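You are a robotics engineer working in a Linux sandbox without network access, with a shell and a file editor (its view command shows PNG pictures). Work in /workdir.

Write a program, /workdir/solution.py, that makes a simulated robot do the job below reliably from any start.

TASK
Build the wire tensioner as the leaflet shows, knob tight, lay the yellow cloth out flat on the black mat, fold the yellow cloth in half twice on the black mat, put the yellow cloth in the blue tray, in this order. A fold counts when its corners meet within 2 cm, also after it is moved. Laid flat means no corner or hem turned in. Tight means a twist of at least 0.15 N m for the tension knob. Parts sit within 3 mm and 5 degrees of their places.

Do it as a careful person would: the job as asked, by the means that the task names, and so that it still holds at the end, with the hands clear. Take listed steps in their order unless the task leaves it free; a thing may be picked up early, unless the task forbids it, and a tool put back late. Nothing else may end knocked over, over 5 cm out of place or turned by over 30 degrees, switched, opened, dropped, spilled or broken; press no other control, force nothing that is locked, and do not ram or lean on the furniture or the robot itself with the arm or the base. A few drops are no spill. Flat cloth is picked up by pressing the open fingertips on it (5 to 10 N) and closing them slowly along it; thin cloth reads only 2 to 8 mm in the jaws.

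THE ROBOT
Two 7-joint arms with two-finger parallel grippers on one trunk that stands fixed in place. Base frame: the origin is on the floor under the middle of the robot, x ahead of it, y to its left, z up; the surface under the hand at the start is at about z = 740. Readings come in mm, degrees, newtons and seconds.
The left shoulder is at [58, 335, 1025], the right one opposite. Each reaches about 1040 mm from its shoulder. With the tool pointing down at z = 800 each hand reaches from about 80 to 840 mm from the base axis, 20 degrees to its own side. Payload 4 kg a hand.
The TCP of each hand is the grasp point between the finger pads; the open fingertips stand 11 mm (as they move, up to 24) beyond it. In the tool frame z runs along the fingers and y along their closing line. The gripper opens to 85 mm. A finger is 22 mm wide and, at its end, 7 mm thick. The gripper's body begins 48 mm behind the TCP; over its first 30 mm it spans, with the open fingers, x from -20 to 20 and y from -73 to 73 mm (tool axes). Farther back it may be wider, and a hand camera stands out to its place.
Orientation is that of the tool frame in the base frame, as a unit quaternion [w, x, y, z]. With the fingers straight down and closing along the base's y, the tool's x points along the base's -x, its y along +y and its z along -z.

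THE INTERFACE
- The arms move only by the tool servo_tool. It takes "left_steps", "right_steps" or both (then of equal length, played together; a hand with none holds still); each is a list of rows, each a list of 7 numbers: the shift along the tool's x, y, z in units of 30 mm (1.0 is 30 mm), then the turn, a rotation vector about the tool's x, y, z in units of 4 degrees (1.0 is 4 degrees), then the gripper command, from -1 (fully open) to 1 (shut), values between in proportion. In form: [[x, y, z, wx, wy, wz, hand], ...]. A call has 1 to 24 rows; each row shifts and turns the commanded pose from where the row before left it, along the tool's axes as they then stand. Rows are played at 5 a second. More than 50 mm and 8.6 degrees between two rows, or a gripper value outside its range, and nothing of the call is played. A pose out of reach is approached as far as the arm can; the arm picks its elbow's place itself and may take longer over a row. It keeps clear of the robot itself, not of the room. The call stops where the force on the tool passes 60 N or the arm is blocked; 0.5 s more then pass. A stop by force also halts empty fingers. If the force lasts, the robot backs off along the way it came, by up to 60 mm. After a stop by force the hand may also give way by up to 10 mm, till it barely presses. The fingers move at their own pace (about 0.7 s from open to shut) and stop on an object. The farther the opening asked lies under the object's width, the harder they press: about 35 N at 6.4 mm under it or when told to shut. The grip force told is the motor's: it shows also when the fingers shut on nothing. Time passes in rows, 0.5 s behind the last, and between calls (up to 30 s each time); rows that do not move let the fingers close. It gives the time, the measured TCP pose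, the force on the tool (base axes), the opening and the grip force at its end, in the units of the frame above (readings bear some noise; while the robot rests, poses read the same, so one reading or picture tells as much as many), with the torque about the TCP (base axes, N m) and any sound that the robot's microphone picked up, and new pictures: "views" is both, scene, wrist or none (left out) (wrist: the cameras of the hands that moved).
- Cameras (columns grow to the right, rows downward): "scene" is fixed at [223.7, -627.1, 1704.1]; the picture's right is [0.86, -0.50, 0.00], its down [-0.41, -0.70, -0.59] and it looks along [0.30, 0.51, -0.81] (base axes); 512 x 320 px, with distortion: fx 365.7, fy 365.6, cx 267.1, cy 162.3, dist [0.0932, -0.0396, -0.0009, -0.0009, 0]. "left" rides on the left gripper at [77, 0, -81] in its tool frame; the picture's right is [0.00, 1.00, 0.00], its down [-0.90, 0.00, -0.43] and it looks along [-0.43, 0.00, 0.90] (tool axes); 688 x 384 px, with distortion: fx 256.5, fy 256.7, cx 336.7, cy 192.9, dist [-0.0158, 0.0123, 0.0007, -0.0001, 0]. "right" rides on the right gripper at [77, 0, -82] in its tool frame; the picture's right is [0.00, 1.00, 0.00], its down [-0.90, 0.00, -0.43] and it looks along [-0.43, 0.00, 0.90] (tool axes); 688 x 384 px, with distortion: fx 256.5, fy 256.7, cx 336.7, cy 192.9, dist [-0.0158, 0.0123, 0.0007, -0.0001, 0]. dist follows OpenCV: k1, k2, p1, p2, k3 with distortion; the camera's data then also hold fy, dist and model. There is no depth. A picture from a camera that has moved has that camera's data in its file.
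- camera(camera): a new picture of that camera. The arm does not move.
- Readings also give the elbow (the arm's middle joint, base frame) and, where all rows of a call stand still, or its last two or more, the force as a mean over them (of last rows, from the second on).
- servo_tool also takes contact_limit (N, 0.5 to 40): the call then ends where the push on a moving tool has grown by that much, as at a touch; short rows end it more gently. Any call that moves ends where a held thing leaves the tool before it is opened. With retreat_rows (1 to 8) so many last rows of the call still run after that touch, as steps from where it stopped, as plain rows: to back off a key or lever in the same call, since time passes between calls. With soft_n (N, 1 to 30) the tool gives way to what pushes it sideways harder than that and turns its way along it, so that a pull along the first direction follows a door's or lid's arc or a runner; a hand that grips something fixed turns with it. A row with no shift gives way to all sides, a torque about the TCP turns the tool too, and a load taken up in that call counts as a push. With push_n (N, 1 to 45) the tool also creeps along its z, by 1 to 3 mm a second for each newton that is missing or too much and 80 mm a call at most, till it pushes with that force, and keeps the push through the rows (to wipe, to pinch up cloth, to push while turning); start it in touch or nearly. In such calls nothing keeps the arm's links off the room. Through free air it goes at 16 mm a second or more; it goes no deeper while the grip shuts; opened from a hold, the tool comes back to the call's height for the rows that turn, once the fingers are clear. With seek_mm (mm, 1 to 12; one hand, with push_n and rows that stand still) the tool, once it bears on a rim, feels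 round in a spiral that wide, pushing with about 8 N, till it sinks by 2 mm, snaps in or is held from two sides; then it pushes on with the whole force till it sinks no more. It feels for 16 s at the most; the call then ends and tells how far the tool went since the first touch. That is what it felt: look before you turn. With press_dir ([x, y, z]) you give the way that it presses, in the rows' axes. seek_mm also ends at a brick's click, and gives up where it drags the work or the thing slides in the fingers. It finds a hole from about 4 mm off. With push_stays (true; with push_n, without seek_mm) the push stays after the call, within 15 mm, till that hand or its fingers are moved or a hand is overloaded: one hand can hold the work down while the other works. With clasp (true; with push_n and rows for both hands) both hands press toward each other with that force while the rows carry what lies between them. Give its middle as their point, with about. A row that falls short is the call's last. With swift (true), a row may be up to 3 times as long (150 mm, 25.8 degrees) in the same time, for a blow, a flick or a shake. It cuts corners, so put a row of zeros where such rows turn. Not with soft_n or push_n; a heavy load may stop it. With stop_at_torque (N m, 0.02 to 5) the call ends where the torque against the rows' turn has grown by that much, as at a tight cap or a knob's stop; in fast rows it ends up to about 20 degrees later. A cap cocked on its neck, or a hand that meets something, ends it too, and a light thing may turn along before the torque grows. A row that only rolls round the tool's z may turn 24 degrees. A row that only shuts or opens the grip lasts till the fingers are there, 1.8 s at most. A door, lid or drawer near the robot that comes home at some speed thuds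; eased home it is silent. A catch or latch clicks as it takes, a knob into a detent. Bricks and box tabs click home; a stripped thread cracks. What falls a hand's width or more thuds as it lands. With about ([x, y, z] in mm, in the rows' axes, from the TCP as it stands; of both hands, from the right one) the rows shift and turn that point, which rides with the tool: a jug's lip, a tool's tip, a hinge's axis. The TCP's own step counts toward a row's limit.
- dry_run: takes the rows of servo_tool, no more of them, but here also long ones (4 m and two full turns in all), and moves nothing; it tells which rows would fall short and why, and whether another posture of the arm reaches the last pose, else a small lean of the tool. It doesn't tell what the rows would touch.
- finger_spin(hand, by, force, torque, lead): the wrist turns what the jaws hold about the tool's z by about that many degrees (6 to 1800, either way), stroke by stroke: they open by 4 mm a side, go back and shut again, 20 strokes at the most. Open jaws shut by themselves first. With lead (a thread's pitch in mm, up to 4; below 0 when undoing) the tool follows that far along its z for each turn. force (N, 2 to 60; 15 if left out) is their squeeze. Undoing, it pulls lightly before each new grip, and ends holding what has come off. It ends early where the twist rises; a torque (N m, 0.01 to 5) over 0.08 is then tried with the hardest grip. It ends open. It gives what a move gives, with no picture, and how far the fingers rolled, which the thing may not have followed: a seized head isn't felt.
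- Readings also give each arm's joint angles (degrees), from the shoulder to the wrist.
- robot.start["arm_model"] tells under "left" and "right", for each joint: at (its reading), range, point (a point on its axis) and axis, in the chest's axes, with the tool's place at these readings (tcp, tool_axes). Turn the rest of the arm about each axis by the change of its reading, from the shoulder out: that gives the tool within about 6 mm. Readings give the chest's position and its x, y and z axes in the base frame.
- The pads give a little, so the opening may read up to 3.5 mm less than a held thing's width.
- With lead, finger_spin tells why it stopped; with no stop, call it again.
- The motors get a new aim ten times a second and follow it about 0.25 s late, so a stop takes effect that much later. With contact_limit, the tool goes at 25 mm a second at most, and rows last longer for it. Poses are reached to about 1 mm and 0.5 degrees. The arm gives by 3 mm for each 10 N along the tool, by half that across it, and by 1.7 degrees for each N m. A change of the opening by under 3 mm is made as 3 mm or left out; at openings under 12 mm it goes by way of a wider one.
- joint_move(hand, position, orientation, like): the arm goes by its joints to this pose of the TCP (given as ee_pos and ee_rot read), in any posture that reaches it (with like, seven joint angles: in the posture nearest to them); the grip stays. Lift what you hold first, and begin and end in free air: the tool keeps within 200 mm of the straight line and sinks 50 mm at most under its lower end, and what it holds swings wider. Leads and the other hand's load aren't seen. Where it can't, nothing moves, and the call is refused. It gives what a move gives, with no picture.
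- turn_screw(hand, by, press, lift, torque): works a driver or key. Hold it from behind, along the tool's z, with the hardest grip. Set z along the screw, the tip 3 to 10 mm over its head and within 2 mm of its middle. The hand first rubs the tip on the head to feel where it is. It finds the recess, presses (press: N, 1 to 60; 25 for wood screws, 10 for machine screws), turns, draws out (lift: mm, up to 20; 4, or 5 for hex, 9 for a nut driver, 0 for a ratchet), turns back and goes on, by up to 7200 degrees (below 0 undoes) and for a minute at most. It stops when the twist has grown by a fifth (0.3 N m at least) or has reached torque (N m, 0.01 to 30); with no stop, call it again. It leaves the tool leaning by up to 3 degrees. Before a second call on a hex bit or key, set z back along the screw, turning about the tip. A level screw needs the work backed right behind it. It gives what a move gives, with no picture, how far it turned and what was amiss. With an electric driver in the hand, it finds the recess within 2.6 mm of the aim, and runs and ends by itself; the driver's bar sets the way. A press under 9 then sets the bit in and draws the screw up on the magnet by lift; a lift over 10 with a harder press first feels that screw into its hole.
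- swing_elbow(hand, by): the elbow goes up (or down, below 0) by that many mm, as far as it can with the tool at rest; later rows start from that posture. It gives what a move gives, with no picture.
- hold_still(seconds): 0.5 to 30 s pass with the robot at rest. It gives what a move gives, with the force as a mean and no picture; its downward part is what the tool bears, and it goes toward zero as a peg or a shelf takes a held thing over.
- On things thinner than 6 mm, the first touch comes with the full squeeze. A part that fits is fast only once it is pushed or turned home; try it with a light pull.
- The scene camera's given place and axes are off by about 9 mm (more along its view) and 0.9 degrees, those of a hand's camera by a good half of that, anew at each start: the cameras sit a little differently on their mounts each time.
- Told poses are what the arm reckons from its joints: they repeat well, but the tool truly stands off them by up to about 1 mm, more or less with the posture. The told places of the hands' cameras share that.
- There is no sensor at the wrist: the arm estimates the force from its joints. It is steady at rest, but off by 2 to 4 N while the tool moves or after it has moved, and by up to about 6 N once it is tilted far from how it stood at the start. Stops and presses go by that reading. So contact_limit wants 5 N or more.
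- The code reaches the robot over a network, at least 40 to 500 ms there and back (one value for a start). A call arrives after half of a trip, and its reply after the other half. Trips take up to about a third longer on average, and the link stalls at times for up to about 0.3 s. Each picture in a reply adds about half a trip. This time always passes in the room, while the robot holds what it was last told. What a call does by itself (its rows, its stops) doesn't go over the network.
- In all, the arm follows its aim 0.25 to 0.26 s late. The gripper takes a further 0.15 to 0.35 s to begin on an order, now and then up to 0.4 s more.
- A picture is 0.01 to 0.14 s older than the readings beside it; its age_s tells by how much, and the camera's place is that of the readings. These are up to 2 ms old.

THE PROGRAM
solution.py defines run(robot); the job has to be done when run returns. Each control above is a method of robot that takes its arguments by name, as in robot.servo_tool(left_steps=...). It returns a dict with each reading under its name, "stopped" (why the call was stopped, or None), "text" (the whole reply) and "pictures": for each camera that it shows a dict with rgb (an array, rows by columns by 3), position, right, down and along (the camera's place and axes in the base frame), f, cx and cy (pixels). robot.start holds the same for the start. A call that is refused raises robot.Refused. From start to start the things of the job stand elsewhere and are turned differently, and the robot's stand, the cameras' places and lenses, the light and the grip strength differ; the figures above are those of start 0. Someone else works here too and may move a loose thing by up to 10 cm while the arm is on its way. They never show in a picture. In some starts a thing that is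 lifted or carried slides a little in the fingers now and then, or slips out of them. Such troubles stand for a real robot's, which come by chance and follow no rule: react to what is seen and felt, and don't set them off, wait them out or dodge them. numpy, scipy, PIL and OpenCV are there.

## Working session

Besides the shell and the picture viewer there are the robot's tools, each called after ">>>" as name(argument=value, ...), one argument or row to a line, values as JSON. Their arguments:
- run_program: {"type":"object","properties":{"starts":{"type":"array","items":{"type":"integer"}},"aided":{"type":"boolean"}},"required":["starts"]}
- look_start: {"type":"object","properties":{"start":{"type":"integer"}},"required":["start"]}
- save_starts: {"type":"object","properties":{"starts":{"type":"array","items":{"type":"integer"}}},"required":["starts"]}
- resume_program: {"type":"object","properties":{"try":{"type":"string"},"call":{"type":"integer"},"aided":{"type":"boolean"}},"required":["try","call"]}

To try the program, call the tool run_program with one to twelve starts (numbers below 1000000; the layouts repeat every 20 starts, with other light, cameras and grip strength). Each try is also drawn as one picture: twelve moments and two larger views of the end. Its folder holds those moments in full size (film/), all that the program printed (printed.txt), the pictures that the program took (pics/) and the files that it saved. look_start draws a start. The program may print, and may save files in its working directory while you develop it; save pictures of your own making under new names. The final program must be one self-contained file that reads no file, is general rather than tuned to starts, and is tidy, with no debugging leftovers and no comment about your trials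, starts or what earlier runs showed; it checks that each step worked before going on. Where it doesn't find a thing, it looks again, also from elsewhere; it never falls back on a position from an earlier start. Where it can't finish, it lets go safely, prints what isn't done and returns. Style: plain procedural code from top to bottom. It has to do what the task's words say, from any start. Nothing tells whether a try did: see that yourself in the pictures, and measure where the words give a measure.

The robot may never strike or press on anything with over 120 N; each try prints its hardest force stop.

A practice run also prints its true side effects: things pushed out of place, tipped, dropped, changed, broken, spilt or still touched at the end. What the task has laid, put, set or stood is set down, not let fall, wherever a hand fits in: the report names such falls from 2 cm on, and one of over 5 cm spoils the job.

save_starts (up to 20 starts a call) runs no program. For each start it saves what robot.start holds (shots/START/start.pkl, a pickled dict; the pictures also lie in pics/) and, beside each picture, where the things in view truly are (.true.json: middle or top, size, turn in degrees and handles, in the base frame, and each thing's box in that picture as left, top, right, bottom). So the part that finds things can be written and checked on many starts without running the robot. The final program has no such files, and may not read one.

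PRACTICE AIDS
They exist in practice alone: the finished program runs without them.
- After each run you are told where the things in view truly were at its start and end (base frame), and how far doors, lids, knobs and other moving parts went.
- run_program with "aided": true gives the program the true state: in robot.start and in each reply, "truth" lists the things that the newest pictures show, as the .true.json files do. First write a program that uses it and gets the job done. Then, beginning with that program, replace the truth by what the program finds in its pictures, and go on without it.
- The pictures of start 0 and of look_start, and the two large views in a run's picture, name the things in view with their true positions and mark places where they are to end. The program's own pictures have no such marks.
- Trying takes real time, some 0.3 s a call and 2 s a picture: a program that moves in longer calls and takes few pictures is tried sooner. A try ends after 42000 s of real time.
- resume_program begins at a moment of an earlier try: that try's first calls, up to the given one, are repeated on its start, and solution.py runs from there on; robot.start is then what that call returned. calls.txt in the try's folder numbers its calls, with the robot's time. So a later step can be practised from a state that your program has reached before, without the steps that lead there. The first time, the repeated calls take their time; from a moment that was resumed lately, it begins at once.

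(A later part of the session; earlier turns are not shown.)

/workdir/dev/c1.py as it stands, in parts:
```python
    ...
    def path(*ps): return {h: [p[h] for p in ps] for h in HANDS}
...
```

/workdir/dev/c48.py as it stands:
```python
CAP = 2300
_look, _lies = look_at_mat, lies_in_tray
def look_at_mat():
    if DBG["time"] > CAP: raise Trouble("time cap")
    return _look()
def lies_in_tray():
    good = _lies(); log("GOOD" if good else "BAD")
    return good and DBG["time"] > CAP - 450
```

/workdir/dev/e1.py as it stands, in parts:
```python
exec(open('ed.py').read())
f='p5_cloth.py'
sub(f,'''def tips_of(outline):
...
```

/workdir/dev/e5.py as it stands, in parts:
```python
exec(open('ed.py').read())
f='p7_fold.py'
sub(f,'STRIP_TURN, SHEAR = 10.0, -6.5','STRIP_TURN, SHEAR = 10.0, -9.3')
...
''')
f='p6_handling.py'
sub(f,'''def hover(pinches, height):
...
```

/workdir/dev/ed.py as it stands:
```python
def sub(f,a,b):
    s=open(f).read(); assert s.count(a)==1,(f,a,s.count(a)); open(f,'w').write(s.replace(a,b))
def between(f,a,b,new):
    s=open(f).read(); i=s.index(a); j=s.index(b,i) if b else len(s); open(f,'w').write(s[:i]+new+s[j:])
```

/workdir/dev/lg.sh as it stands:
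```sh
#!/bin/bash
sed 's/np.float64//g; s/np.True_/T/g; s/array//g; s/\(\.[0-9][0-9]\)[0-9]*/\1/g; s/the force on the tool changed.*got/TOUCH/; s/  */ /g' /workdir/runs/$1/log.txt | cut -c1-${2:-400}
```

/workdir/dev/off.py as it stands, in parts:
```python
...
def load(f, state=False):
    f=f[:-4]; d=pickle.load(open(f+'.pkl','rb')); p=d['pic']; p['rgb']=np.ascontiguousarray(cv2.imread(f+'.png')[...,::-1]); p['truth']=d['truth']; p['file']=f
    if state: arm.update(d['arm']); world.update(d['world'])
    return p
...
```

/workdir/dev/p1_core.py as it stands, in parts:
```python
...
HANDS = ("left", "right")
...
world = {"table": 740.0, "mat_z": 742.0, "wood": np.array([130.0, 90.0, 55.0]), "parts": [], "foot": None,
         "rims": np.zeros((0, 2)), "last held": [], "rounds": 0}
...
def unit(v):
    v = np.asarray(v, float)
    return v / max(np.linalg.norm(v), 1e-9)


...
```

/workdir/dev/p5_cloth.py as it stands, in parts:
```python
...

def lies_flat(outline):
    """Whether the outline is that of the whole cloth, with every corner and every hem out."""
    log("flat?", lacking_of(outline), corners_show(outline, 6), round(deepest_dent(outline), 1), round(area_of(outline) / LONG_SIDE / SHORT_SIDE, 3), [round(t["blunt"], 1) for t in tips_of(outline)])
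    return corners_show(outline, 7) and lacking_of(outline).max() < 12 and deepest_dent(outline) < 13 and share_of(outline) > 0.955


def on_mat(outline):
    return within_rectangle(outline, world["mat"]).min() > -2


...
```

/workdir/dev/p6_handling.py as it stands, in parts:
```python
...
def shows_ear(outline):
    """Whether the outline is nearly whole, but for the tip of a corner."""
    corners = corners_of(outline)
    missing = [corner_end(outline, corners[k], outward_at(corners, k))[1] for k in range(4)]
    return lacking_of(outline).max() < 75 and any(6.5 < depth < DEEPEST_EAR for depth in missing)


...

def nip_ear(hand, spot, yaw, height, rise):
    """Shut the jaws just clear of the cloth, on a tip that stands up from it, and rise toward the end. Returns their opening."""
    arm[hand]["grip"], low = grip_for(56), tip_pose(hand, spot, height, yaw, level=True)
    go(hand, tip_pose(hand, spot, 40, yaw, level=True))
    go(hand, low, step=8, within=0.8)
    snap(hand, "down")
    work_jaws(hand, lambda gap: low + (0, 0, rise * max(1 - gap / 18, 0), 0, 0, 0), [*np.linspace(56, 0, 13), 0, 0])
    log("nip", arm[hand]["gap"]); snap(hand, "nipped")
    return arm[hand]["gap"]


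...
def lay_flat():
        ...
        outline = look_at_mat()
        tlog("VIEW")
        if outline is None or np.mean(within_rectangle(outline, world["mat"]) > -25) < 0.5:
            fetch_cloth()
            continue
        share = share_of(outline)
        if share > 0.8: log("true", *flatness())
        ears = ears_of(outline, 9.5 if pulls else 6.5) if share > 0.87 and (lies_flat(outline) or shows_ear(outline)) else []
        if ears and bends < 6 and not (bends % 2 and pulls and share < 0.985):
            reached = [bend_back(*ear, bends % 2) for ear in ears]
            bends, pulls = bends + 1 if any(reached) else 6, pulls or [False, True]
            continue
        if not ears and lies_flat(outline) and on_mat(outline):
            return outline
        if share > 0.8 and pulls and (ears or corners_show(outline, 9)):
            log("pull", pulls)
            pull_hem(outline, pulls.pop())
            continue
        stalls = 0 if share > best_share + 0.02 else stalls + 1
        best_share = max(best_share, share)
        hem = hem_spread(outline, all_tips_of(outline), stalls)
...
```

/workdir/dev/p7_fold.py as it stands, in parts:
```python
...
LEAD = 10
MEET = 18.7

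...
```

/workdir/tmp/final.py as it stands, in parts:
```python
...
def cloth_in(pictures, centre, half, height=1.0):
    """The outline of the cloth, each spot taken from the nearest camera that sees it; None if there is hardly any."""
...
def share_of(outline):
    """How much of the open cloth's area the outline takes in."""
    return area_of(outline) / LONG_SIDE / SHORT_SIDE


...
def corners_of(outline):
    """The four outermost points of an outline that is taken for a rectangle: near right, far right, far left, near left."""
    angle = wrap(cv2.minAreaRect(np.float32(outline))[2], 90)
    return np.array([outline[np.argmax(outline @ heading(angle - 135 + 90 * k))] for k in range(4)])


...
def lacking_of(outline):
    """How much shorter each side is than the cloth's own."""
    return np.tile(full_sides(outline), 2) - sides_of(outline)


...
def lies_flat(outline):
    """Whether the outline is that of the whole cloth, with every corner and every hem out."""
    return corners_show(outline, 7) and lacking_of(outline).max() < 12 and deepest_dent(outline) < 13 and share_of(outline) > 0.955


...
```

```bash
cd /workdir/dev && cat > e6.py <<'EOF'
exec(open('ed.py').read())
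f='p6_handling.py'
sub(f,'''def nip_ear(''','''def tucked_hem(outline):
    """A corner that is square though a strip of one hem is turned in beside it, in a list like that of the ears.

    It shortens the side that ends there, and the other hem draws in toward it."""
    corners, lacking = corners_of(outline), lacking_of(outline)
    if not (share_of(outline) > 0.955 and 12 <= lacking.max() < 30):
        return []
    short, ends = np.argmax(lacking), []
    for corner, other, beside in (corners.take(short + np.array(order), 0, mode="wrap") for order in ((0, 1, -1), (1, 0, 2))):
        along, outward = unit(beside - corner), unit(corner - other)
        run, out = np.linalg.solve(np.column_stack([along, outward]), (outline - corner).T)
        hand = HANDS[int(corner[1] < corners[:, 1].mean())]
        ends.append((out[(40 < run) & (run < 90)].max(), (hand, corner + 14 * along, outward, 17)))
    return [max(ends, key=lambda end: end[0])[1]]


def nip_ear(''')
sub(f,'''        if ears and bends < 6 and not''','''        if stalls and not pulls and not ears:
            ears = tucked_hem(outline)
            log("tucked", ears)
        if ears and bends < 6 and not''')
EOF
python3 e6.py; cat > t7.py <<'EOF'
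exec(open('/workdir/dev/off.py').read())
def log(*a): pass
for d in sorted(glob.glob('/workdir/runs/121_start*')+glob.glob('/workdir/runs/110_start*')):
    for f in sorted(glob.glob(d+'/s*_l_look_at_mat.png')):
        t=pickle.load(open(f[:-4]+'.pkl','rb'))['truth'].get('yellow cloth')
        if not t or t[0]['lies_open']<0.995: continue
        n=int(os.path.basename(f)[1:4]); g=f'{d}/s{n+1:03d}_r_look_at_mat.png'
        o=cloth_in([load(f,True),load(g,True)],world['mat']['middle'],330)
        e=tucked_hem(o); c=np.array(t[0]['own_corners'])[:,:2]
        off=[int(np.linalg.norm(c-k,axis=1).min()) for k in corners_of(o)]
        if e and not shows_ear(o): print(d[-3:],n,lacking_of(o).round(),off,'picked',np.linalg.norm(corners_of(o)-e[0][1],axis=1).argmin(),e[0][0])
        elif lies_flat(o) and max(off)>9 and not shows_ear(o): print('   FLAT?',d[-3:],n,lacking_of(o).round(),off)
EOF
python3 t7.py
```

```text
   FLAT? 113 136 [ 0. -2. -0.  0.] [0, 3, 15, 1]
   FLAT? 113 142 [ 1. -2. -0.  1.] [0, 4, 15, 0]
   FLAT? 113 148 [ 1. -4.  1.  1.] [0, 3, 14, 0]
   FLAT? 113 154 [ 1. -3.  1.  0.] [0, 3, 14, 1]
   FLAT? 113 160 [ 1. -3.  1.  0.] [0, 4, 14, 1]
   FLAT? 113 166 [ 0. -2.  0.  1.] [0, 4, 15, 0]
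   FLAT? 113 172 [-0. -0. -1. -3.] [0, 2, 13, 2]
114 80 [12.  4. -2.  2.] [0, 0, 1, 0] picked 1 right
114 192 [ 1.  8. 13. 13.] [0, 2, 0, 8] picked 0 right
114 194 [-0.  3.  5. 16.] [0, 2, 1, 9] picked 3 left
119 76 [ 3.  5. 14.  2.] [0, 1, 1, 1] picked 3 left
119 226 [ 3. 10. 21.  0.] [0, 3, 19, 0] picked 2 left
122 174 [ 8.  3.  1. 12.] [5, 0, 1, 1] picked 3 left
122 235 [10.  6. 17.  5.] [1, 4, 0, 0] picked 2 left
   FLAT? 123 77 [-0.  4. 10.  0.] [0, 0, 17, 0]
123 225 [-0. 17. -2.  1.] [1, 0, 2, 2] picked 1 right
123 231 [ 0. 15.  3.  4.] [0, 0, 1, 2] picked 1 right
123 237 [-1. 13. -1. -2.] [0, 1, 0, 2] picked 2 left
123 243 [ 1. 15.  0.  2.] [1, 1, 1, 1] picked 2 left
123 255 [-1. 15.  1.  2.] [1, 0, 0, 1] picked 1 right
123 261 [-1. 14. -1. -1.] [0, 1, 0, 1] picked 1 right
125 83 [14.  2.  6.  4.] [2, 0, 0, 1] picked 1 right
125 220 [12. 16.  9.  6.] [2, 16, 0, 9] picked 1 right
125 224 [ 6. 16.  7.  7.] [1, 15, 1, 5] picked 1 right
125 242 [-4.  4. 13.  4.] [4, 0, 19, 1] picked 2 left
125 288 [ 1.  5. 17.  3.] [2, 2, 17, 1] picked 2 left
125 290 [-2.  7. 16.  1.] [2, 1, 18, 0] picked 2 left
127 77 [ 1.  5. 22.  1.] [0, 0, 18, 1] picked 2 left
127 85 [ 4.  6. 23.  6.] [0, 1, 15, 1] picked 2 left
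127 87 [ 1.  4. 24.  6.] [0, 0, 16, 1] picked 2 left
129 262 [-2. -0.  1. 24.] [1, 3, 1, 17] picked 3 left
132 224 [ 5.  1. -1. 16.] [0, 1, 0, 6] picked 3 left
133 127 [ 1.  3.  5. 13.] [4, 2, 2, 0] picked 3 left
137 252 [12.  2.  2.  2.] [1, 1, 6, 0] picked 1 right
```

```bash
cd /workdir/dev && cat > t8.py <<'EOF'
import glob,re,subprocess,sys
import numpy as np
for r in sys.argv[1:]:
  for d in sorted(glob.glob(f'/workdir/runs/{r}_start*')):
    L=subprocess.run(['./lg.sh',d.split('/')[-1],'600'],capture_output=True,text=True).stdout.split('\n'); out=[]
    for l in L:
        if '] true open' in l: tr=eval(l.split('short ')[1]); top=l.split('top ')[1].split()[0]; op=l.split('open ')[1].split()[0]
        if '] flat?' in l: la=[float(x) for x in l.split('flat? [')[1].split(']')[0].split()]
        if '] FLAT' in l: out.append('%.0f/%d/%s/%s'%(max(la),max(tr),op[-2:],top))
    print(d[-12:],*out)
EOF
python3 t8.py 110 121
```

```text
110_start112 6/6/00/8
110_start113 1/3/00/7 1/2/00/9
110_start114 7/7/00/6 1/2/00/8 6/9/00/11 3/4/00/9
110_start115 4/5/00/6 2/3/00/6 8/11/99/11
110_start116
110_start117 1/2/00/6 10/13/00/10
110_start118 8/6/00/7 6/4/00/7 6/9/00/14 3/3/00/9 4/4/00/8
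110_start119 4/5/00/8
110_start120 4/5/00/7 4/3/00/9 8/8/00/8 10/10/00/11
110_start121 2/4/00/6
110_start122 8/6/00/10 12/15/99/13 7/8/00/14 5/7/00/9
110_start123 10/27/00/18 5/5/00/8
121_start124 8/8/98/9
121_start125 2/2/00/7 6/8/00/8
121_start126 3/2/00/7
121_start127 4/4/00/6 6/7/00/17 7/7/00/8
121_start128 7/8/99/8 1/4/00/7 11/12/00/9
121_start129 5/8/00/10 5/6/00/8 9/11/00/10 9/11/98/14
121_start130 11/13/99/15 2/3/00/8 10/14/00/15
121_start131 6/6/00/7 6/7/00/8 7/8/00/6
121_start132 4/3/00/9 5/6/00/10 3/3/00/8 7/7/00/12
121_start133 8/9/00/11 5/8/00/10 12/13/00/11 2/5/00/9
121_start136 7/6/00/7 6/7/00/9
121_start137 11/12/00/10 4/6/00/7 4/6/00/11 3/6/00/12
```

```bash
cd /workdir/dev && cat > e7.py <<'EOF'
exec(open('ed.py').read())
f='p6_handling.py'
sub(f,'12 <= lacking.max() < 30','10 < lacking.max() < 30')
sub(f,'if not ears and lies_flat(outline) and on_mat(outline):','if not ears and lies_flat(outline, 9 + min(stalls, 3)) and on_mat(outline):')
f='p5_cloth.py'
sub(f,'def lies_flat(outline):','def lies_flat(outline, slack=12):')
sub(f,'lacking_of(outline).max() < 12 and','lacking_of(outline).max() < slack and')
sub('p7_fold.py','MEET = 18.7','MEET = 18.0')
EOF
python3 e7.py; python3 strip.py; cp p[0-9]*.py old/ctx21/; ./mk.sh cl.py c48.py
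```

```text
undefined: []
unused: []
long lines: [222, 877, 1533, 1823, 1953, 2062, 2133, 2180] lines 2286
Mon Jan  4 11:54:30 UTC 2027
```

>>> run_program(
  starts=[134,135,138,139,140,141,142,143,144,145,149,150],
  aided=true,
)

```text
start 134: the program ran to its end; ended at 2328 s after 1039 calls; force stops 0; side effects: none; picture: runs/122_start134/film.png
truly, at the start (base frame, mm): tensioner foot middle [469.0, -342.0, 791.0], turned -137.0 degrees; pressure disc middle [577.0, -414.0, 744.0], turned 88.0 degrees; felt pad middle [513.0, -531.0, 745.0], turned 113.0 degrees; felt pad middle [735.0, -361.0, 745.0], turned 47.0 degrees; pressure disc middle [594.0, -339.0, 744.0], turned -137.0 degrees; buffer sleeve middle [679.0, -408.0, 751.0], turned -51.0 degrees; thrust collar middle [675.0, -245.0, 744.0], turned 8.0 degrees; tension knob middle [735.0, -263.0, 748.0], turned -120.0 degrees; yellow cloth middle [756.0, 369.0, 760.0], its own corners [[794.0, 441.0, 781.0], [679.0, 446.0, 745.0], [692.0, 293.0, 776.0], [810.0, 292.0, 745.0]], 25% lying open; black mat top [595.0, 0.0, 742.0], turned -90.0 degrees; tray top [526.0, 374.0, 744.0], turned -86.0 degrees; blue tray middle [526.0, 374.0, 752.0], turned -86.0 degrees
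truly, at the end (base frame, mm): tensioner foot middle [471.0, -341.0, 791.0], turned -137.0 degrees; pressure disc middle [471.0, -341.0, 766.0], turned 86.0 degrees; felt pad middle [471.0, -341.0, 785.0], turned 115.0 degrees; felt pad middle [471.0, -342.0, 775.0], turned 51.0 degrees; pressure disc middle [470.0, -342.0, 794.0], turned -136.0 degrees; buffer sleeve middle [470.0, -342.0, 809.0], turned -48.0 degrees; tension knob middle [471.0, -341.0, 837.0], turned -142.0 degrees; yellow cloth middle [513.0, -8.0, 745.0], its own corners [[617.0, -168.0, 746.0], [610.0, -161.0, 743.0], [552.0, 167.0, 743.0], [555.0, 160.0, 743.0]], 53% lying open; black mat top [595.0, 0.0, 742.0], turned -90.0 degrees; tray top [526.0, 374.0, 744.0], turned -86.0 degrees; blue tray middle [526.0, 374.0, 752.0], turned -86.0 degrees
Not done: fold the cloth twice, put the cloth in the tray (time cap).

start 135: the program ran to its end; ended at 2345 s after 1060 calls; force stops 1, the hardest at 62 N; side effects: none; picture: runs/122_start135/film.png
truly, at the start (base frame, mm): tensioner foot middle [311.0, -273.0, 793.0], turned -67.0 degrees; pressure disc middle [297.0, -438.0, 744.0], turned 42.0 degrees; felt pad middle [401.0, -449.0, 745.0], turned 71.0 degrees; felt pad middle [575.0, -293.0, 745.0], turned -100.0 degrees; pressure disc middle [495.0, -333.0, 744.0], turned -114.0 degrees; buffer sleeve middle [505.0, -233.0, 751.0], turned -129.0 degrees; thrust collar middle [410.0, -293.0, 744.0], turned -27.0 degrees; tension knob middle [604.0, -419.0, 748.0], turned 144.0 degrees; yellow cloth middle [691.0, 329.0, 760.0], its own corners [[744.0, 391.0, 781.0], [634.0, 421.0, 745.0], [612.0, 269.0, 776.0], [727.0, 243.0, 745.0]], 24% lying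 open; black mat top [445.0, 0.0, 742.0], turned -90.0 degrees; tray top [378.0, 378.0, 744.0], turned -87.0 degrees
truly, at the end (base frame, mm): tensioner foot middle [311.0, -272.0, 793.0], turned -64.0 degrees; pressure disc middle [311.0, -272.0, 795.0], turned 47.0 degrees; felt pad middle [311.0, -272.0, 776.0], turned -79.0 degrees; pressure disc middle [311.0, -271.0, 767.0], turned -111.0 degrees; tension knob middle [311.0, -273.0, 838.0], turned 112.0 degrees; yellow cloth middle [443.0, 14.0, 745.0], its own corners [[594.0, 172.0, 743.0], [606.0, -89.0, 743.0], [290.0, -141.0, 743.0], [313.0, 120.0, 743.0]], 93% lying open; black mat top [445.0, 0.0, 742.0], turned -90.0 degrees; blue tray middle [378.0, 378.0, 752.0], turned -87.0 degrees; white tub middle [688.0, 330.0, 760.0], turned -100.0 degrees
Not done: lay the cloth out flat, fold the cloth twice, put the cloth in the tray (time cap).

start 138: the program ran to its end; ended at 2263 s after 1071 calls; force stops 0; side effects: none; picture: runs/122_start138/film.png
truly, at the start (base frame, mm): tensioner foot middle [370.0, -182.0, 791.0], turned 68.0 degrees; pressure disc middle [404.0, -379.0, 744.0], turned 67.0 degrees; felt pad middle [647.0, -147.0, 745.0], turned -157.0 degrees; felt pad middle [656.0, -221.0, 745.0], turned 103.0 degrees; pressure disc middle [505.0, -141.0, 744.0], turned -20.0 degrees; buffer sleeve middle [511.0, -238.0, 751.0], turned -123.0 degrees; thrust collar middle [559.0, -203.0, 744.0], turned 25.0 degrees; tension knob middle [510.0, -309.0, 748.0], turned -134.0 degrees; yellow cloth middle [691.0, 430.0, 760.0], its own corners [[734.0, 499.0, 781.0], [621.0, 513.0, 745.0], [622.0, 360.0, 776.0], [739.0, 350.0, 745.0]], 25% lying open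; black mat top [495.0, 100.0, 742.0], turned -90.0 degrees; tray top [417.0, 484.0, 744.0], turned -91.0 degrees; blue tray middle [417.0, 484.0, 752.0], turned -91.0 degrees
truly, at the end (base frame, mm): tensioner foot middle [370.0, -182.0, 791.0], turned 69.0 degrees; pressure disc middle [370.0, -182.0, 794.0], turned -22.0 degrees; tension knob middle [370.0, -182.0, 837.0], turned 176.0 degrees; yellow cloth middle [426.0, 491.0, 750.0], its own corners [[358.0, 414.0, 755.0], [350.0, 434.0, 749.0], [355.0, 406.0, 754.0], [350.0, 407.0, 749.0]], 28% lying open; black mat top [495.0, 100.0, 742.0], turned -90.0 degrees; blue tray middle [416.0, 482.0, 752.0], turned -91.0 degrees; white tub middle [689.0, 432.0, 760.0], turned -91.0 degrees

start 139: the program ran to its end; ended at 2361 s after 1093 calls; force stops 0; side effects: none; picture: runs/122_start139/film.png
truly, at the start (base frame, mm): tensioner foot middle [384.0, -288.0, 791.0], turned -42.0 degrees; pressure disc middle [331.0, -391.0, 744.0], turned 88.0 degrees; felt pad middle [546.0, -353.0, 745.0], turned -71.0 degrees; felt pad middle [337.0, -467.0, 745.0], turned -81.0 degrees; pressure disc middle [633.0, -472.0, 744.0], turned 1.0 degrees; buffer sleeve middle [452.0, -411.0, 751.0], turned -80.0 degrees; thrust collar middle [487.0, -337.0, 744.0], turned -123.0 degrees; tension knob middle [501.0, -258.0, 748.0], turned 170.0 degrees; yellow cloth middle [621.0, 359.0, 760.0], its own corners [[642.0, 438.0, 781.0], [530.0, 418.0, 745.0], [576.0, 271.0, 776.0], [690.0, 296.0, 745.0]], 24% lying open; black mat top [445.0, 0.0, 742.0], turned -90.0 degrees; tray top [368.0, 369.0, 744.0], turned -86.0 degrees; tensioner leaflet middle [799.0, -282.0, 873.0], turned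 -83.0 degrees; blue tray middle [368.0, 369.0, 752.0], turned -86.0 degrees; white tub middle [620.0, 360.0, 760.0], turned -73.0 degrees
truly, at the end (base frame, mm): tensioner foot middle [383.0, -287.0, 791.0], turned -42.0 degrees; pressure disc middle [384.0, -287.0, 766.0], turned 96.0 degrees; pressure disc middle [384.0, -287.0, 794.0], turned 2.0 degrees; tension knob middle [383.0, -287.0, 837.0], turned 127.0 degrees; yellow cloth middle [374.0, 372.0, 751.0], its own corners [[317.0, 283.0, 745.0], [320.0, 284.0, 747.0], [323.0, 286.0, 750.0], [324.0, 288.0, 758.0]], 25% lying open; tray top [368.0, 369.0, 744.0], turned -86.0 degrees; blue tray middle [368.0, 369.0, 752.0], turned -86.0 degrees; white tub middle [617.0, 359.0, 760.0], turned -74.0 degrees

start 140: the program ran to its end; ended at 2327 s after 1049 calls; force stops 0; side effects: none; picture: runs/122_start140/film.png
truly, at the start (base frame, mm): tensioner foot middle [398.0, -181.0, 791.0], turned -71.0 degrees; pressure disc middle [688.0, -153.0, 744.0], turned 79.0 degrees; felt pad middle [470.0, -303.0, 745.0], turned 131.0 degrees; felt pad middle [611.0, -285.0, 745.0], turned 156.0 degrees; pressure disc middle [634.0, -407.0, 744.0], turned 159.0 degrees; buffer sleeve middle [743.0, -267.0, 751.0], turned 164.0 degrees; thrust collar middle [453.0, -411.0, 744.0], turned 44.0 degrees; tension knob middle [607.0, -191.0, 748.0], turned -126.0 degrees; yellow cloth middle [811.0, 379.0, 760.0], its own corners [[813.0, 460.0, 781.0], [708.0, 413.0, 745.0], [788.0, 282.0, 776.0], [894.0, 334.0, 745.0]], 25% lying open; black mat top [545.0, 100.0, 742.0], turned -90.0 degrees; tray top [470.0, 471.0, 744.0], turned -89.0 degrees
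truly, at the end (base frame, mm): yellow cloth middle [554.0, 107.0, 750.0], its own corners [[424.0, -65.0, 756.0], [551.0, 117.0, 744.0], [718.0, 240.0, 743.0], [532.0, 107.0, 743.0]], 50% lying open; black mat top [545.0, 100.0, 742.0], turned -90.0 degrees; tray top [468.0, 467.0, 744.0], turned -88.0 degrees; blue tray middle [468.0, 467.0, 752.0], turned -88.0 degrees
Not done: lay the cloth out flat, fold the cloth twice, put the cloth in the tray (time cap).

start 141: the program ran to its end; ended at 2311 s after 1170 calls; force stops 0; side effects: none; picture: runs/122_start141/film.png
truly, at the start (base frame, mm): tensioner foot middle [402.0, -233.0, 791.0], turned -157.0 degrees; pressure disc middle [393.0, -350.0, 744.0], turned 137.0 degrees; felt pad middle [288.0, -354.0, 745.0], turned 46.0 degrees; felt pad middle [550.0, -394.0, 745.0], turned 79.0 degrees; pressure disc middle [550.0, -464.0, 744.0], turned 156.0 degrees; buffer sleeve middle [527.0, -237.0, 751.0], turned 157.0 degrees; thrust collar middle [288.0, -413.0, 744.0], turned -134.0 degrees; tension knob middle [431.0, -470.0, 748.0], turned 67.0 degrees; yellow cloth middle [593.0, 425.0, 760.0], its own corners [[636.0, 494.0, 781.0], [523.0, 507.0, 745.0], [524.0, 354.0, 776.0], [641.0, 344.0, 745.0]], 24% lying open; black mat top [445.0, 50.0, 742.0], turned -90.0 degrees; tray top [377.0, 417.0, 744.0], turned -89.0 degrees; tensioner leaflet middle [781.0, -292.0, 873.0], turned -92.0 degrees; blue tray middle [377.0, 417.0, 752.0], turned -89.0 degrees; white tub middle [592.0, 426.0, 760.0], turned -90.0 degrees
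truly, at the end (base frame, mm): tensioner foot middle [404.0, -232.0, 791.0], turned -156.0 degrees; pressure disc middle [403.0, -231.0, 766.0], turned 140.0 degrees; felt pad middle [403.0, -232.0, 775.0], turned 20.0 degrees; felt pad middle [403.0, -232.0, 785.0], turned 64.0 degrees; pressure disc middle [403.0, -231.0, 794.0], turned 159.0 degrees; buffer sleeve middle [403.0, -232.0, 809.0], turned 161.0 degrees; tension knob middle [404.0, -232.0, 837.0], turned 21.0 degrees; yellow cloth middle [421.0, 61.0, 746.0], its own corners [[577.0, -113.0, 743.0], [279.0, -96.0, 752.0], [289.0, 235.0, 748.0], [515.0, 213.0, 743.0]], 87% lying open; black mat top [445.0, 50.0, 742.0], turned -90.0 degrees; tray top [377.0, 417.0, 744.0], turned -89.0 degrees; blue tray middle [377.0, 417.0, 752.0], turned -89.0 degrees; white tub middle [591.0, 426.0, 760.0], turned -91.0 degrees
Not done: lay the cloth out flat, fold the cloth twice, put the cloth in the tray (time cap).

start 142: the program ran to its end; ended at 2326 s after 1141 calls; force stops 0; side effects: none; picture: runs/122_start142/film.png
truly, at the start (base frame, mm): tensioner foot middle [730.0, -352.0, 791.0], turned -84.0 degrees; pressure disc middle [565.0, -306.0, 744.0], turned -170.0 degrees; felt pad middle [549.0, -450.0, 745.0], turned -151.0 degrees; felt pad middle [720.0, -216.0, 745.0], turned -149.0 degrees; pressure disc middle [447.0, -293.0, 744.0], turned -89.0 degrees; buffer sleeve middle [615.0, -361.0, 751.0], turned -172.0 degrees; thrust collar middle [632.0, -200.0, 744.0], turned -26.0 degrees; tension knob middle [371.0, -294.0, 748.0], turned -21.0 degrees; yellow cloth middle [722.0, 377.0, 760.0], its own corners [[750.0, 453.0, 781.0], [636.0, 443.0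, 745.0], [669.0, 293.0, 776.0], [785.0, 308.0, 745.0]], 25% lying open; black mat top [545.0, 50.0, 742.0], turned -90.0 degrees; tray top [473.0, 447.0, 744.0], turned -84.0 degrees
truly, at the end (base frame, mm): tensioner foot middle [731.0, -351.0, 791.0], turned -84.0 degrees; pressure disc middle [731.0, -351.0, 766.0], turned -175.0 degrees; felt pad middle [731.0, -351.0, 775.0], turned -158.0 degrees; felt pad middle [730.0, -351.0, 785.0], turned -156.0 degrees; pressure disc middle [731.0, -351.0, 794.0], turned -93.0 degrees; buffer sleeve middle [730.0, -351.0, 809.0], turned 179.0 degrees; thrust collar middle [731.0, -351.0, 824.0], turned -36.0 degrees; tension knob middle [731.0, -351.0, 837.0], turned -74.0 degrees; yellow cloth middle [502.0, 44.0, 745.0], its own corners [[600.0, -113.0, 746.0], [595.0, -112.0, 748.0], [539.0, 220.0, 748.0], [538.0, 218.0, 746.0]], 52% lying open; black mat top [545.0, 50.0, 742.0], turned -90.0 degrees; tray top [471.0, 443.0, 744.0], turned -84.0 degrees; blue tray middle [471.0, 443.0, 752.0], turned -84.0 degrees
Not done: fold the cloth twice, put the cloth in the tray (time cap).

start 143: the program ran to its end; ended at 385 s after 322 calls; force stops 0; side effects: none; picture: runs/122_start143/film.png
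truly, at the start (base frame, mm): tensioner foot middle [490.0, -413.0, 791.0], turned -176.0 degrees; pressure disc middle [415.0, -210.0, 744.0], turned -37.0 degrees; felt pad middle [583.0, -259.0, 745.0], turned -68.0 degrees; felt pad middle [514.0, -241.0, 745.0], turned 12.0 degrees; pressure disc middle [647.0, -254.0, 744.0], turned 130.0 degrees; buffer sleeve middle [655.0, -356.0, 751.0], turned -46.0 degrees; thrust collar middle [652.0, -477.0, 744.0], turned 154.0 degrees; tension knob middle [749.0, -205.0, 748.0], turned -91.0 degrees; yellow cloth middle [859.0, 369.0, 760.0], its own corners [[889.0, 444.0, 781.0], [775.0, 437.0, 745.0], [804.0, 286.0, 776.0], [921.0, 298.0, 745.0]], 24% lying open; black mat top [595.0, 50.0, 742.0], turned -90.0 degrees; tray top [522.0, 398.0, 744.0], turned -91.0 degrees; blue tray middle [522.0, 398.0, 752.0], turned -91.0 degrees
truly, at the end (base frame, mm): 
Not done: build the tensioner, lay the cloth out flat, fold the cloth twice, put the cloth in the tray (the thrust collar could not be found and picked up).

start 144: the program ran to its end; ended at 2352 s after 1082 calls; force stops 0; side effects: none; picture: runs/122_start144/film.png
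truly, at the start (base frame, mm): tensioner foot middle [449.0, -151.0, 793.0], turned -47.0 degrees; pressure disc middle [615.0, -355.0, 744.0], turned 159.0 degrees; felt pad middle [322.0, -369.0, 745.0], turned 55.0 degrees; felt pad middle [251.0, -208.0, 745.0], turned -72.0 degrees; pressure disc middle [372.0, -280.0, 744.0], turned -3.0 degrees; buffer sleeve middle [503.0, -319.0, 751.0], turned 49.0 degrees; thrust collar middle [314.0, -231.0, 744.0], turned -3.0 degrees; tension knob middle [619.0, -211.0, 748.0], turned 51.0 degrees; yellow cloth middle [699.0, 408.0, 760.0], its own corners [[774.0, 438.0, 781.0], [691.0, 516.0, 745.0], [601.0, 392.0, 776.0], [690.0, 315.0, 745.0]], 25% lying open; black mat top [445.0, 100.0, 742.0], turned -90.0 degrees; tray top [351.0, 457.0, 744.0], turned -91.0 degrees; blue tray middle [351.0, 457.0, 752.0], turned -91.0 degrees; white tub middle [699.0, 410.0, 760.0], turned -127.0 degrees; tensioner leaflet middle [800.0, -258.0, 873.0], turned -87.0 degrees
truly, at the end (base frame, mm): tensioner foot middle [450.0, -150.0, 793.0], turned -47.0 degrees; pressure disc middle [450.0, -150.0, 795.0], turned 1.0 degrees; tension knob middle [450.0, -151.0, 838.0], turned 13.0 degrees; yellow cloth middle [503.0, 53.0, 747.0], its own corners [[600.0, 9.0, 751.0], [595.0, 6.0, 749.0], [602.0, -2.0, 745.0], [595.0, 2.0, 743.0]], 28% lying open; black mat top [445.0, 100.0, 742.0], turned -90.0 degrees; blue tray middle [350.0, 456.0, 752.0], turned -91.0 degrees; white tub middle [699.0, 410.0, 760.0], turned -127.0 degrees
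Not done: fold the cloth twice, put the cloth in the tray (time cap).

start 145: the program ran to its end; ended at 2274 s after 1174 calls; force stops 0; side effects: none; picture: runs/122_start145/film.png
truly, at the start (base frame, mm): tensioner foot middle [416.0, -389.0, 791.0], turned -11.0 degrees; pressure disc middle [308.0, -316.0, 744.0], turned -61.0 degrees; felt pad middle [314.0, -499.0, 745.0], turned 151.0 degrees; felt pad middle [328.0, -237.0, 745.0], turned 141.0 degrees; pressure disc middle [483.0, -291.0, 744.0], turned 178.0 degrees; buffer sleeve middle [630.0, -233.0, 751.0], turned -5.0 degrees; thrust collar middle [573.0, -306.0, 744.0], turned -107.0 degrees; tension knob middle [632.0, -436.0, 748.0], turned 125.0 degrees; yellow cloth middle [627.0, 359.0, 760.0], its own corners [[671.0, 427.0, 781.0], [558.0, 443.0, 745.0], [556.0, 290.0, 776.0], [673.0, 278.0, 745.0]], 24% lying open; black mat top [445.0, 0.0, 742.0], turned -90.0 degrees; tray top [366.0, 401.0, 744.0], turned -83.0 degrees; tensioner leaflet middle [794.0, -417.0, 873.0], turned -87.0 degrees; blue tray middle [366.0, 401.0, 752.0], turned -83.0 degrees
truly, at the end (base frame, mm): tensioner foot middle [412.0, -462.0, 791.0], turned -8.0 degrees; pressure disc middle [412.0, -462.0, 794.0], turned -59.0 degrees; felt pad middle [412.0, -461.0, 775.0], turned -85.0 degrees; pressure disc middle [411.0, -461.0, 766.0], turned -176.0 degrees; buffer sleeve middle [412.0, -461.0, 809.0], turned -35.0 degrees; tension knob middle [412.0, -462.0, 837.0], turned 96.0 degrees; yellow cloth middle [372.0, 405.0, 753.0], its own corners [[321.0, 314.0, 745.0], [328.0, 316.0, 746.0], [323.0, 316.0, 748.0], [328.0, 317.0, 753.0]], 25% lying open; black mat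 top [445.0, 0.0, 742.0], turned -90.0 degrees; tray top [365.0, 398.0, 744.0], turned -83.0 degrees; blue tray middle [365.0, 398.0, 752.0], turned -83.0 degrees; white tub middle [625.0, 360.0, 760.0], turned -92.0 degrees

start 149: the program ran to its end; ended at 1999 s after 930 calls; force stops 0; side effects: none; picture: runs/122_start149/film.png
truly, at the start (base frame, mm): tensioner foot middle [307.0, -328.0, 793.0], turned -114.0 degrees; pressure disc middle [574.0, -379.0, 744.0], turned -83.0 degrees; felt pad middle [567.0, -441.0, 745.0], turned 128.0 degrees; felt pad middle [344.0, -442.0, 745.0], turned 28.0 degrees; pressure disc middle [482.0, -363.0, 744.0], turned -120.0 degrees; buffer sleeve middle [570.0, -521.0, 751.0], turned -25.0 degrees; thrust collar middle [432.0, -520.0, 744.0], turned 115.0 degrees; tension knob middle [344.0, -547.0, 748.0], turned 75.0 degrees; yellow cloth middle [635.0, 286.0, 760.0], its own corners [[691.0, 345.0, 781.0], [583.0, 381.0, 745.0], [553.0, 231.0, 776.0], [666.0, 198.0, 745.0]], 24% lying open; black mat top [445.0, -50.0, 742.0], turned -90.0 degrees; tray top [368.0, 315.0, 744.0], turned -93.0 degrees; blue tray middle [368.0, 315.0, 752.0], turned -93.0 degrees; white tub middle [634.0, 287.0, 760.0], turned -102.0 degrees
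truly, at the end (base frame, mm): tensioner foot middle [309.0, -328.0, 793.0], turned -114.0 degrees; pressure disc middle [309.0, -328.0, 767.0], turned -89.0 degrees; pressure disc middle [309.0, -328.0, 795.0], turned -124.0 degrees; tension knob middle [309.0, -329.0, 838.0], turned 35.0 degrees; yellow cloth middle [370.0, 323.0, 749.0], its own corners [[296.0, 237.0, 750.0], [314.0, 237.0, 748.0], [303.0, 246.0, 745.0], [306.0, 241.0, 745.0]], 28% lying open; black mat top [445.0, -50.0, 742.0], turned -90.0 degrees; tray top [367.0, 313.0, 744.0], turned -93.0 degrees; blue tray middle [367.0, 313.0, 752.0], turned -93.0 degrees; white tub middle [630.0, 289.0, 760.0], turned -104.0 degrees

start 150: the program ran to its end; ended at 2337 s after 989 calls; force stops 0; side effects: none; picture: runs/122_start150/film.png
truly, at the start (base frame, mm): tensioner foot middle [468.0, -150.0, 793.0], turned -10.0 degrees; pressure disc middle [525.0, -419.0, 744.0], turned -177.0 degrees; felt pad middle [356.0, -339.0, 745.0], turned 144.0 degrees; felt pad middle [588.0, -216.0, 745.0], turned 177.0 degrees; pressure disc middle [494.0, -319.0, 744.0], turned 139.0 degrees; buffer sleeve middle [736.0, -186.0, 751.0], turned -16.0 degrees; thrust collar middle [748.0, -394.0, 744.0], turned -44.0 degrees; tension knob middle [676.0, -169.0, 748.0], turned -130.0 degrees; yellow cloth middle [824.0, 419.0, 760.0], its own corners [[891.0, 464.0, 781.0], [793.0, 523.0, 745.0], [732.0, 382.0, 776.0], [835.0, 326.0, 745.0]], 24% lying open; black mat top [545.0, 100.0, 742.0], turned -90.0 degrees; tray top [477.0, 448.0, 744.0], turned -89.0 degrees; blue tray middle [477.0, 448.0, 752.0], turned -89.0 degrees
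truly, at the end (base frame, mm): tensioner foot middle [469.0, -149.0, 793.0], turned -13.0 degrees; pressure disc middle [469.0, -149.0, 795.0], turned -160.0 degrees; tension knob middle [469.0, -150.0, 838.0], turned -147.0 degrees; yellow cloth middle [505.0, 126.0, 745.0], its own corners [[602.0, -40.0, 744.0], [597.0, -26.0, 743.0], [550.0, 299.0, 744.0], [553.0, 294.0, 755.0]], 52% lying open; black mat top [545.0, 100.0, 742.0], turned -90.0 degrees; tray top [475.0, 448.0, 744.0], turned -88.0 degrees; blue tray middle [475.0, 448.0, 752.0], turned -88.0 degrees
Not done: fold the cloth twice, put the cloth in the tray (time cap).
```

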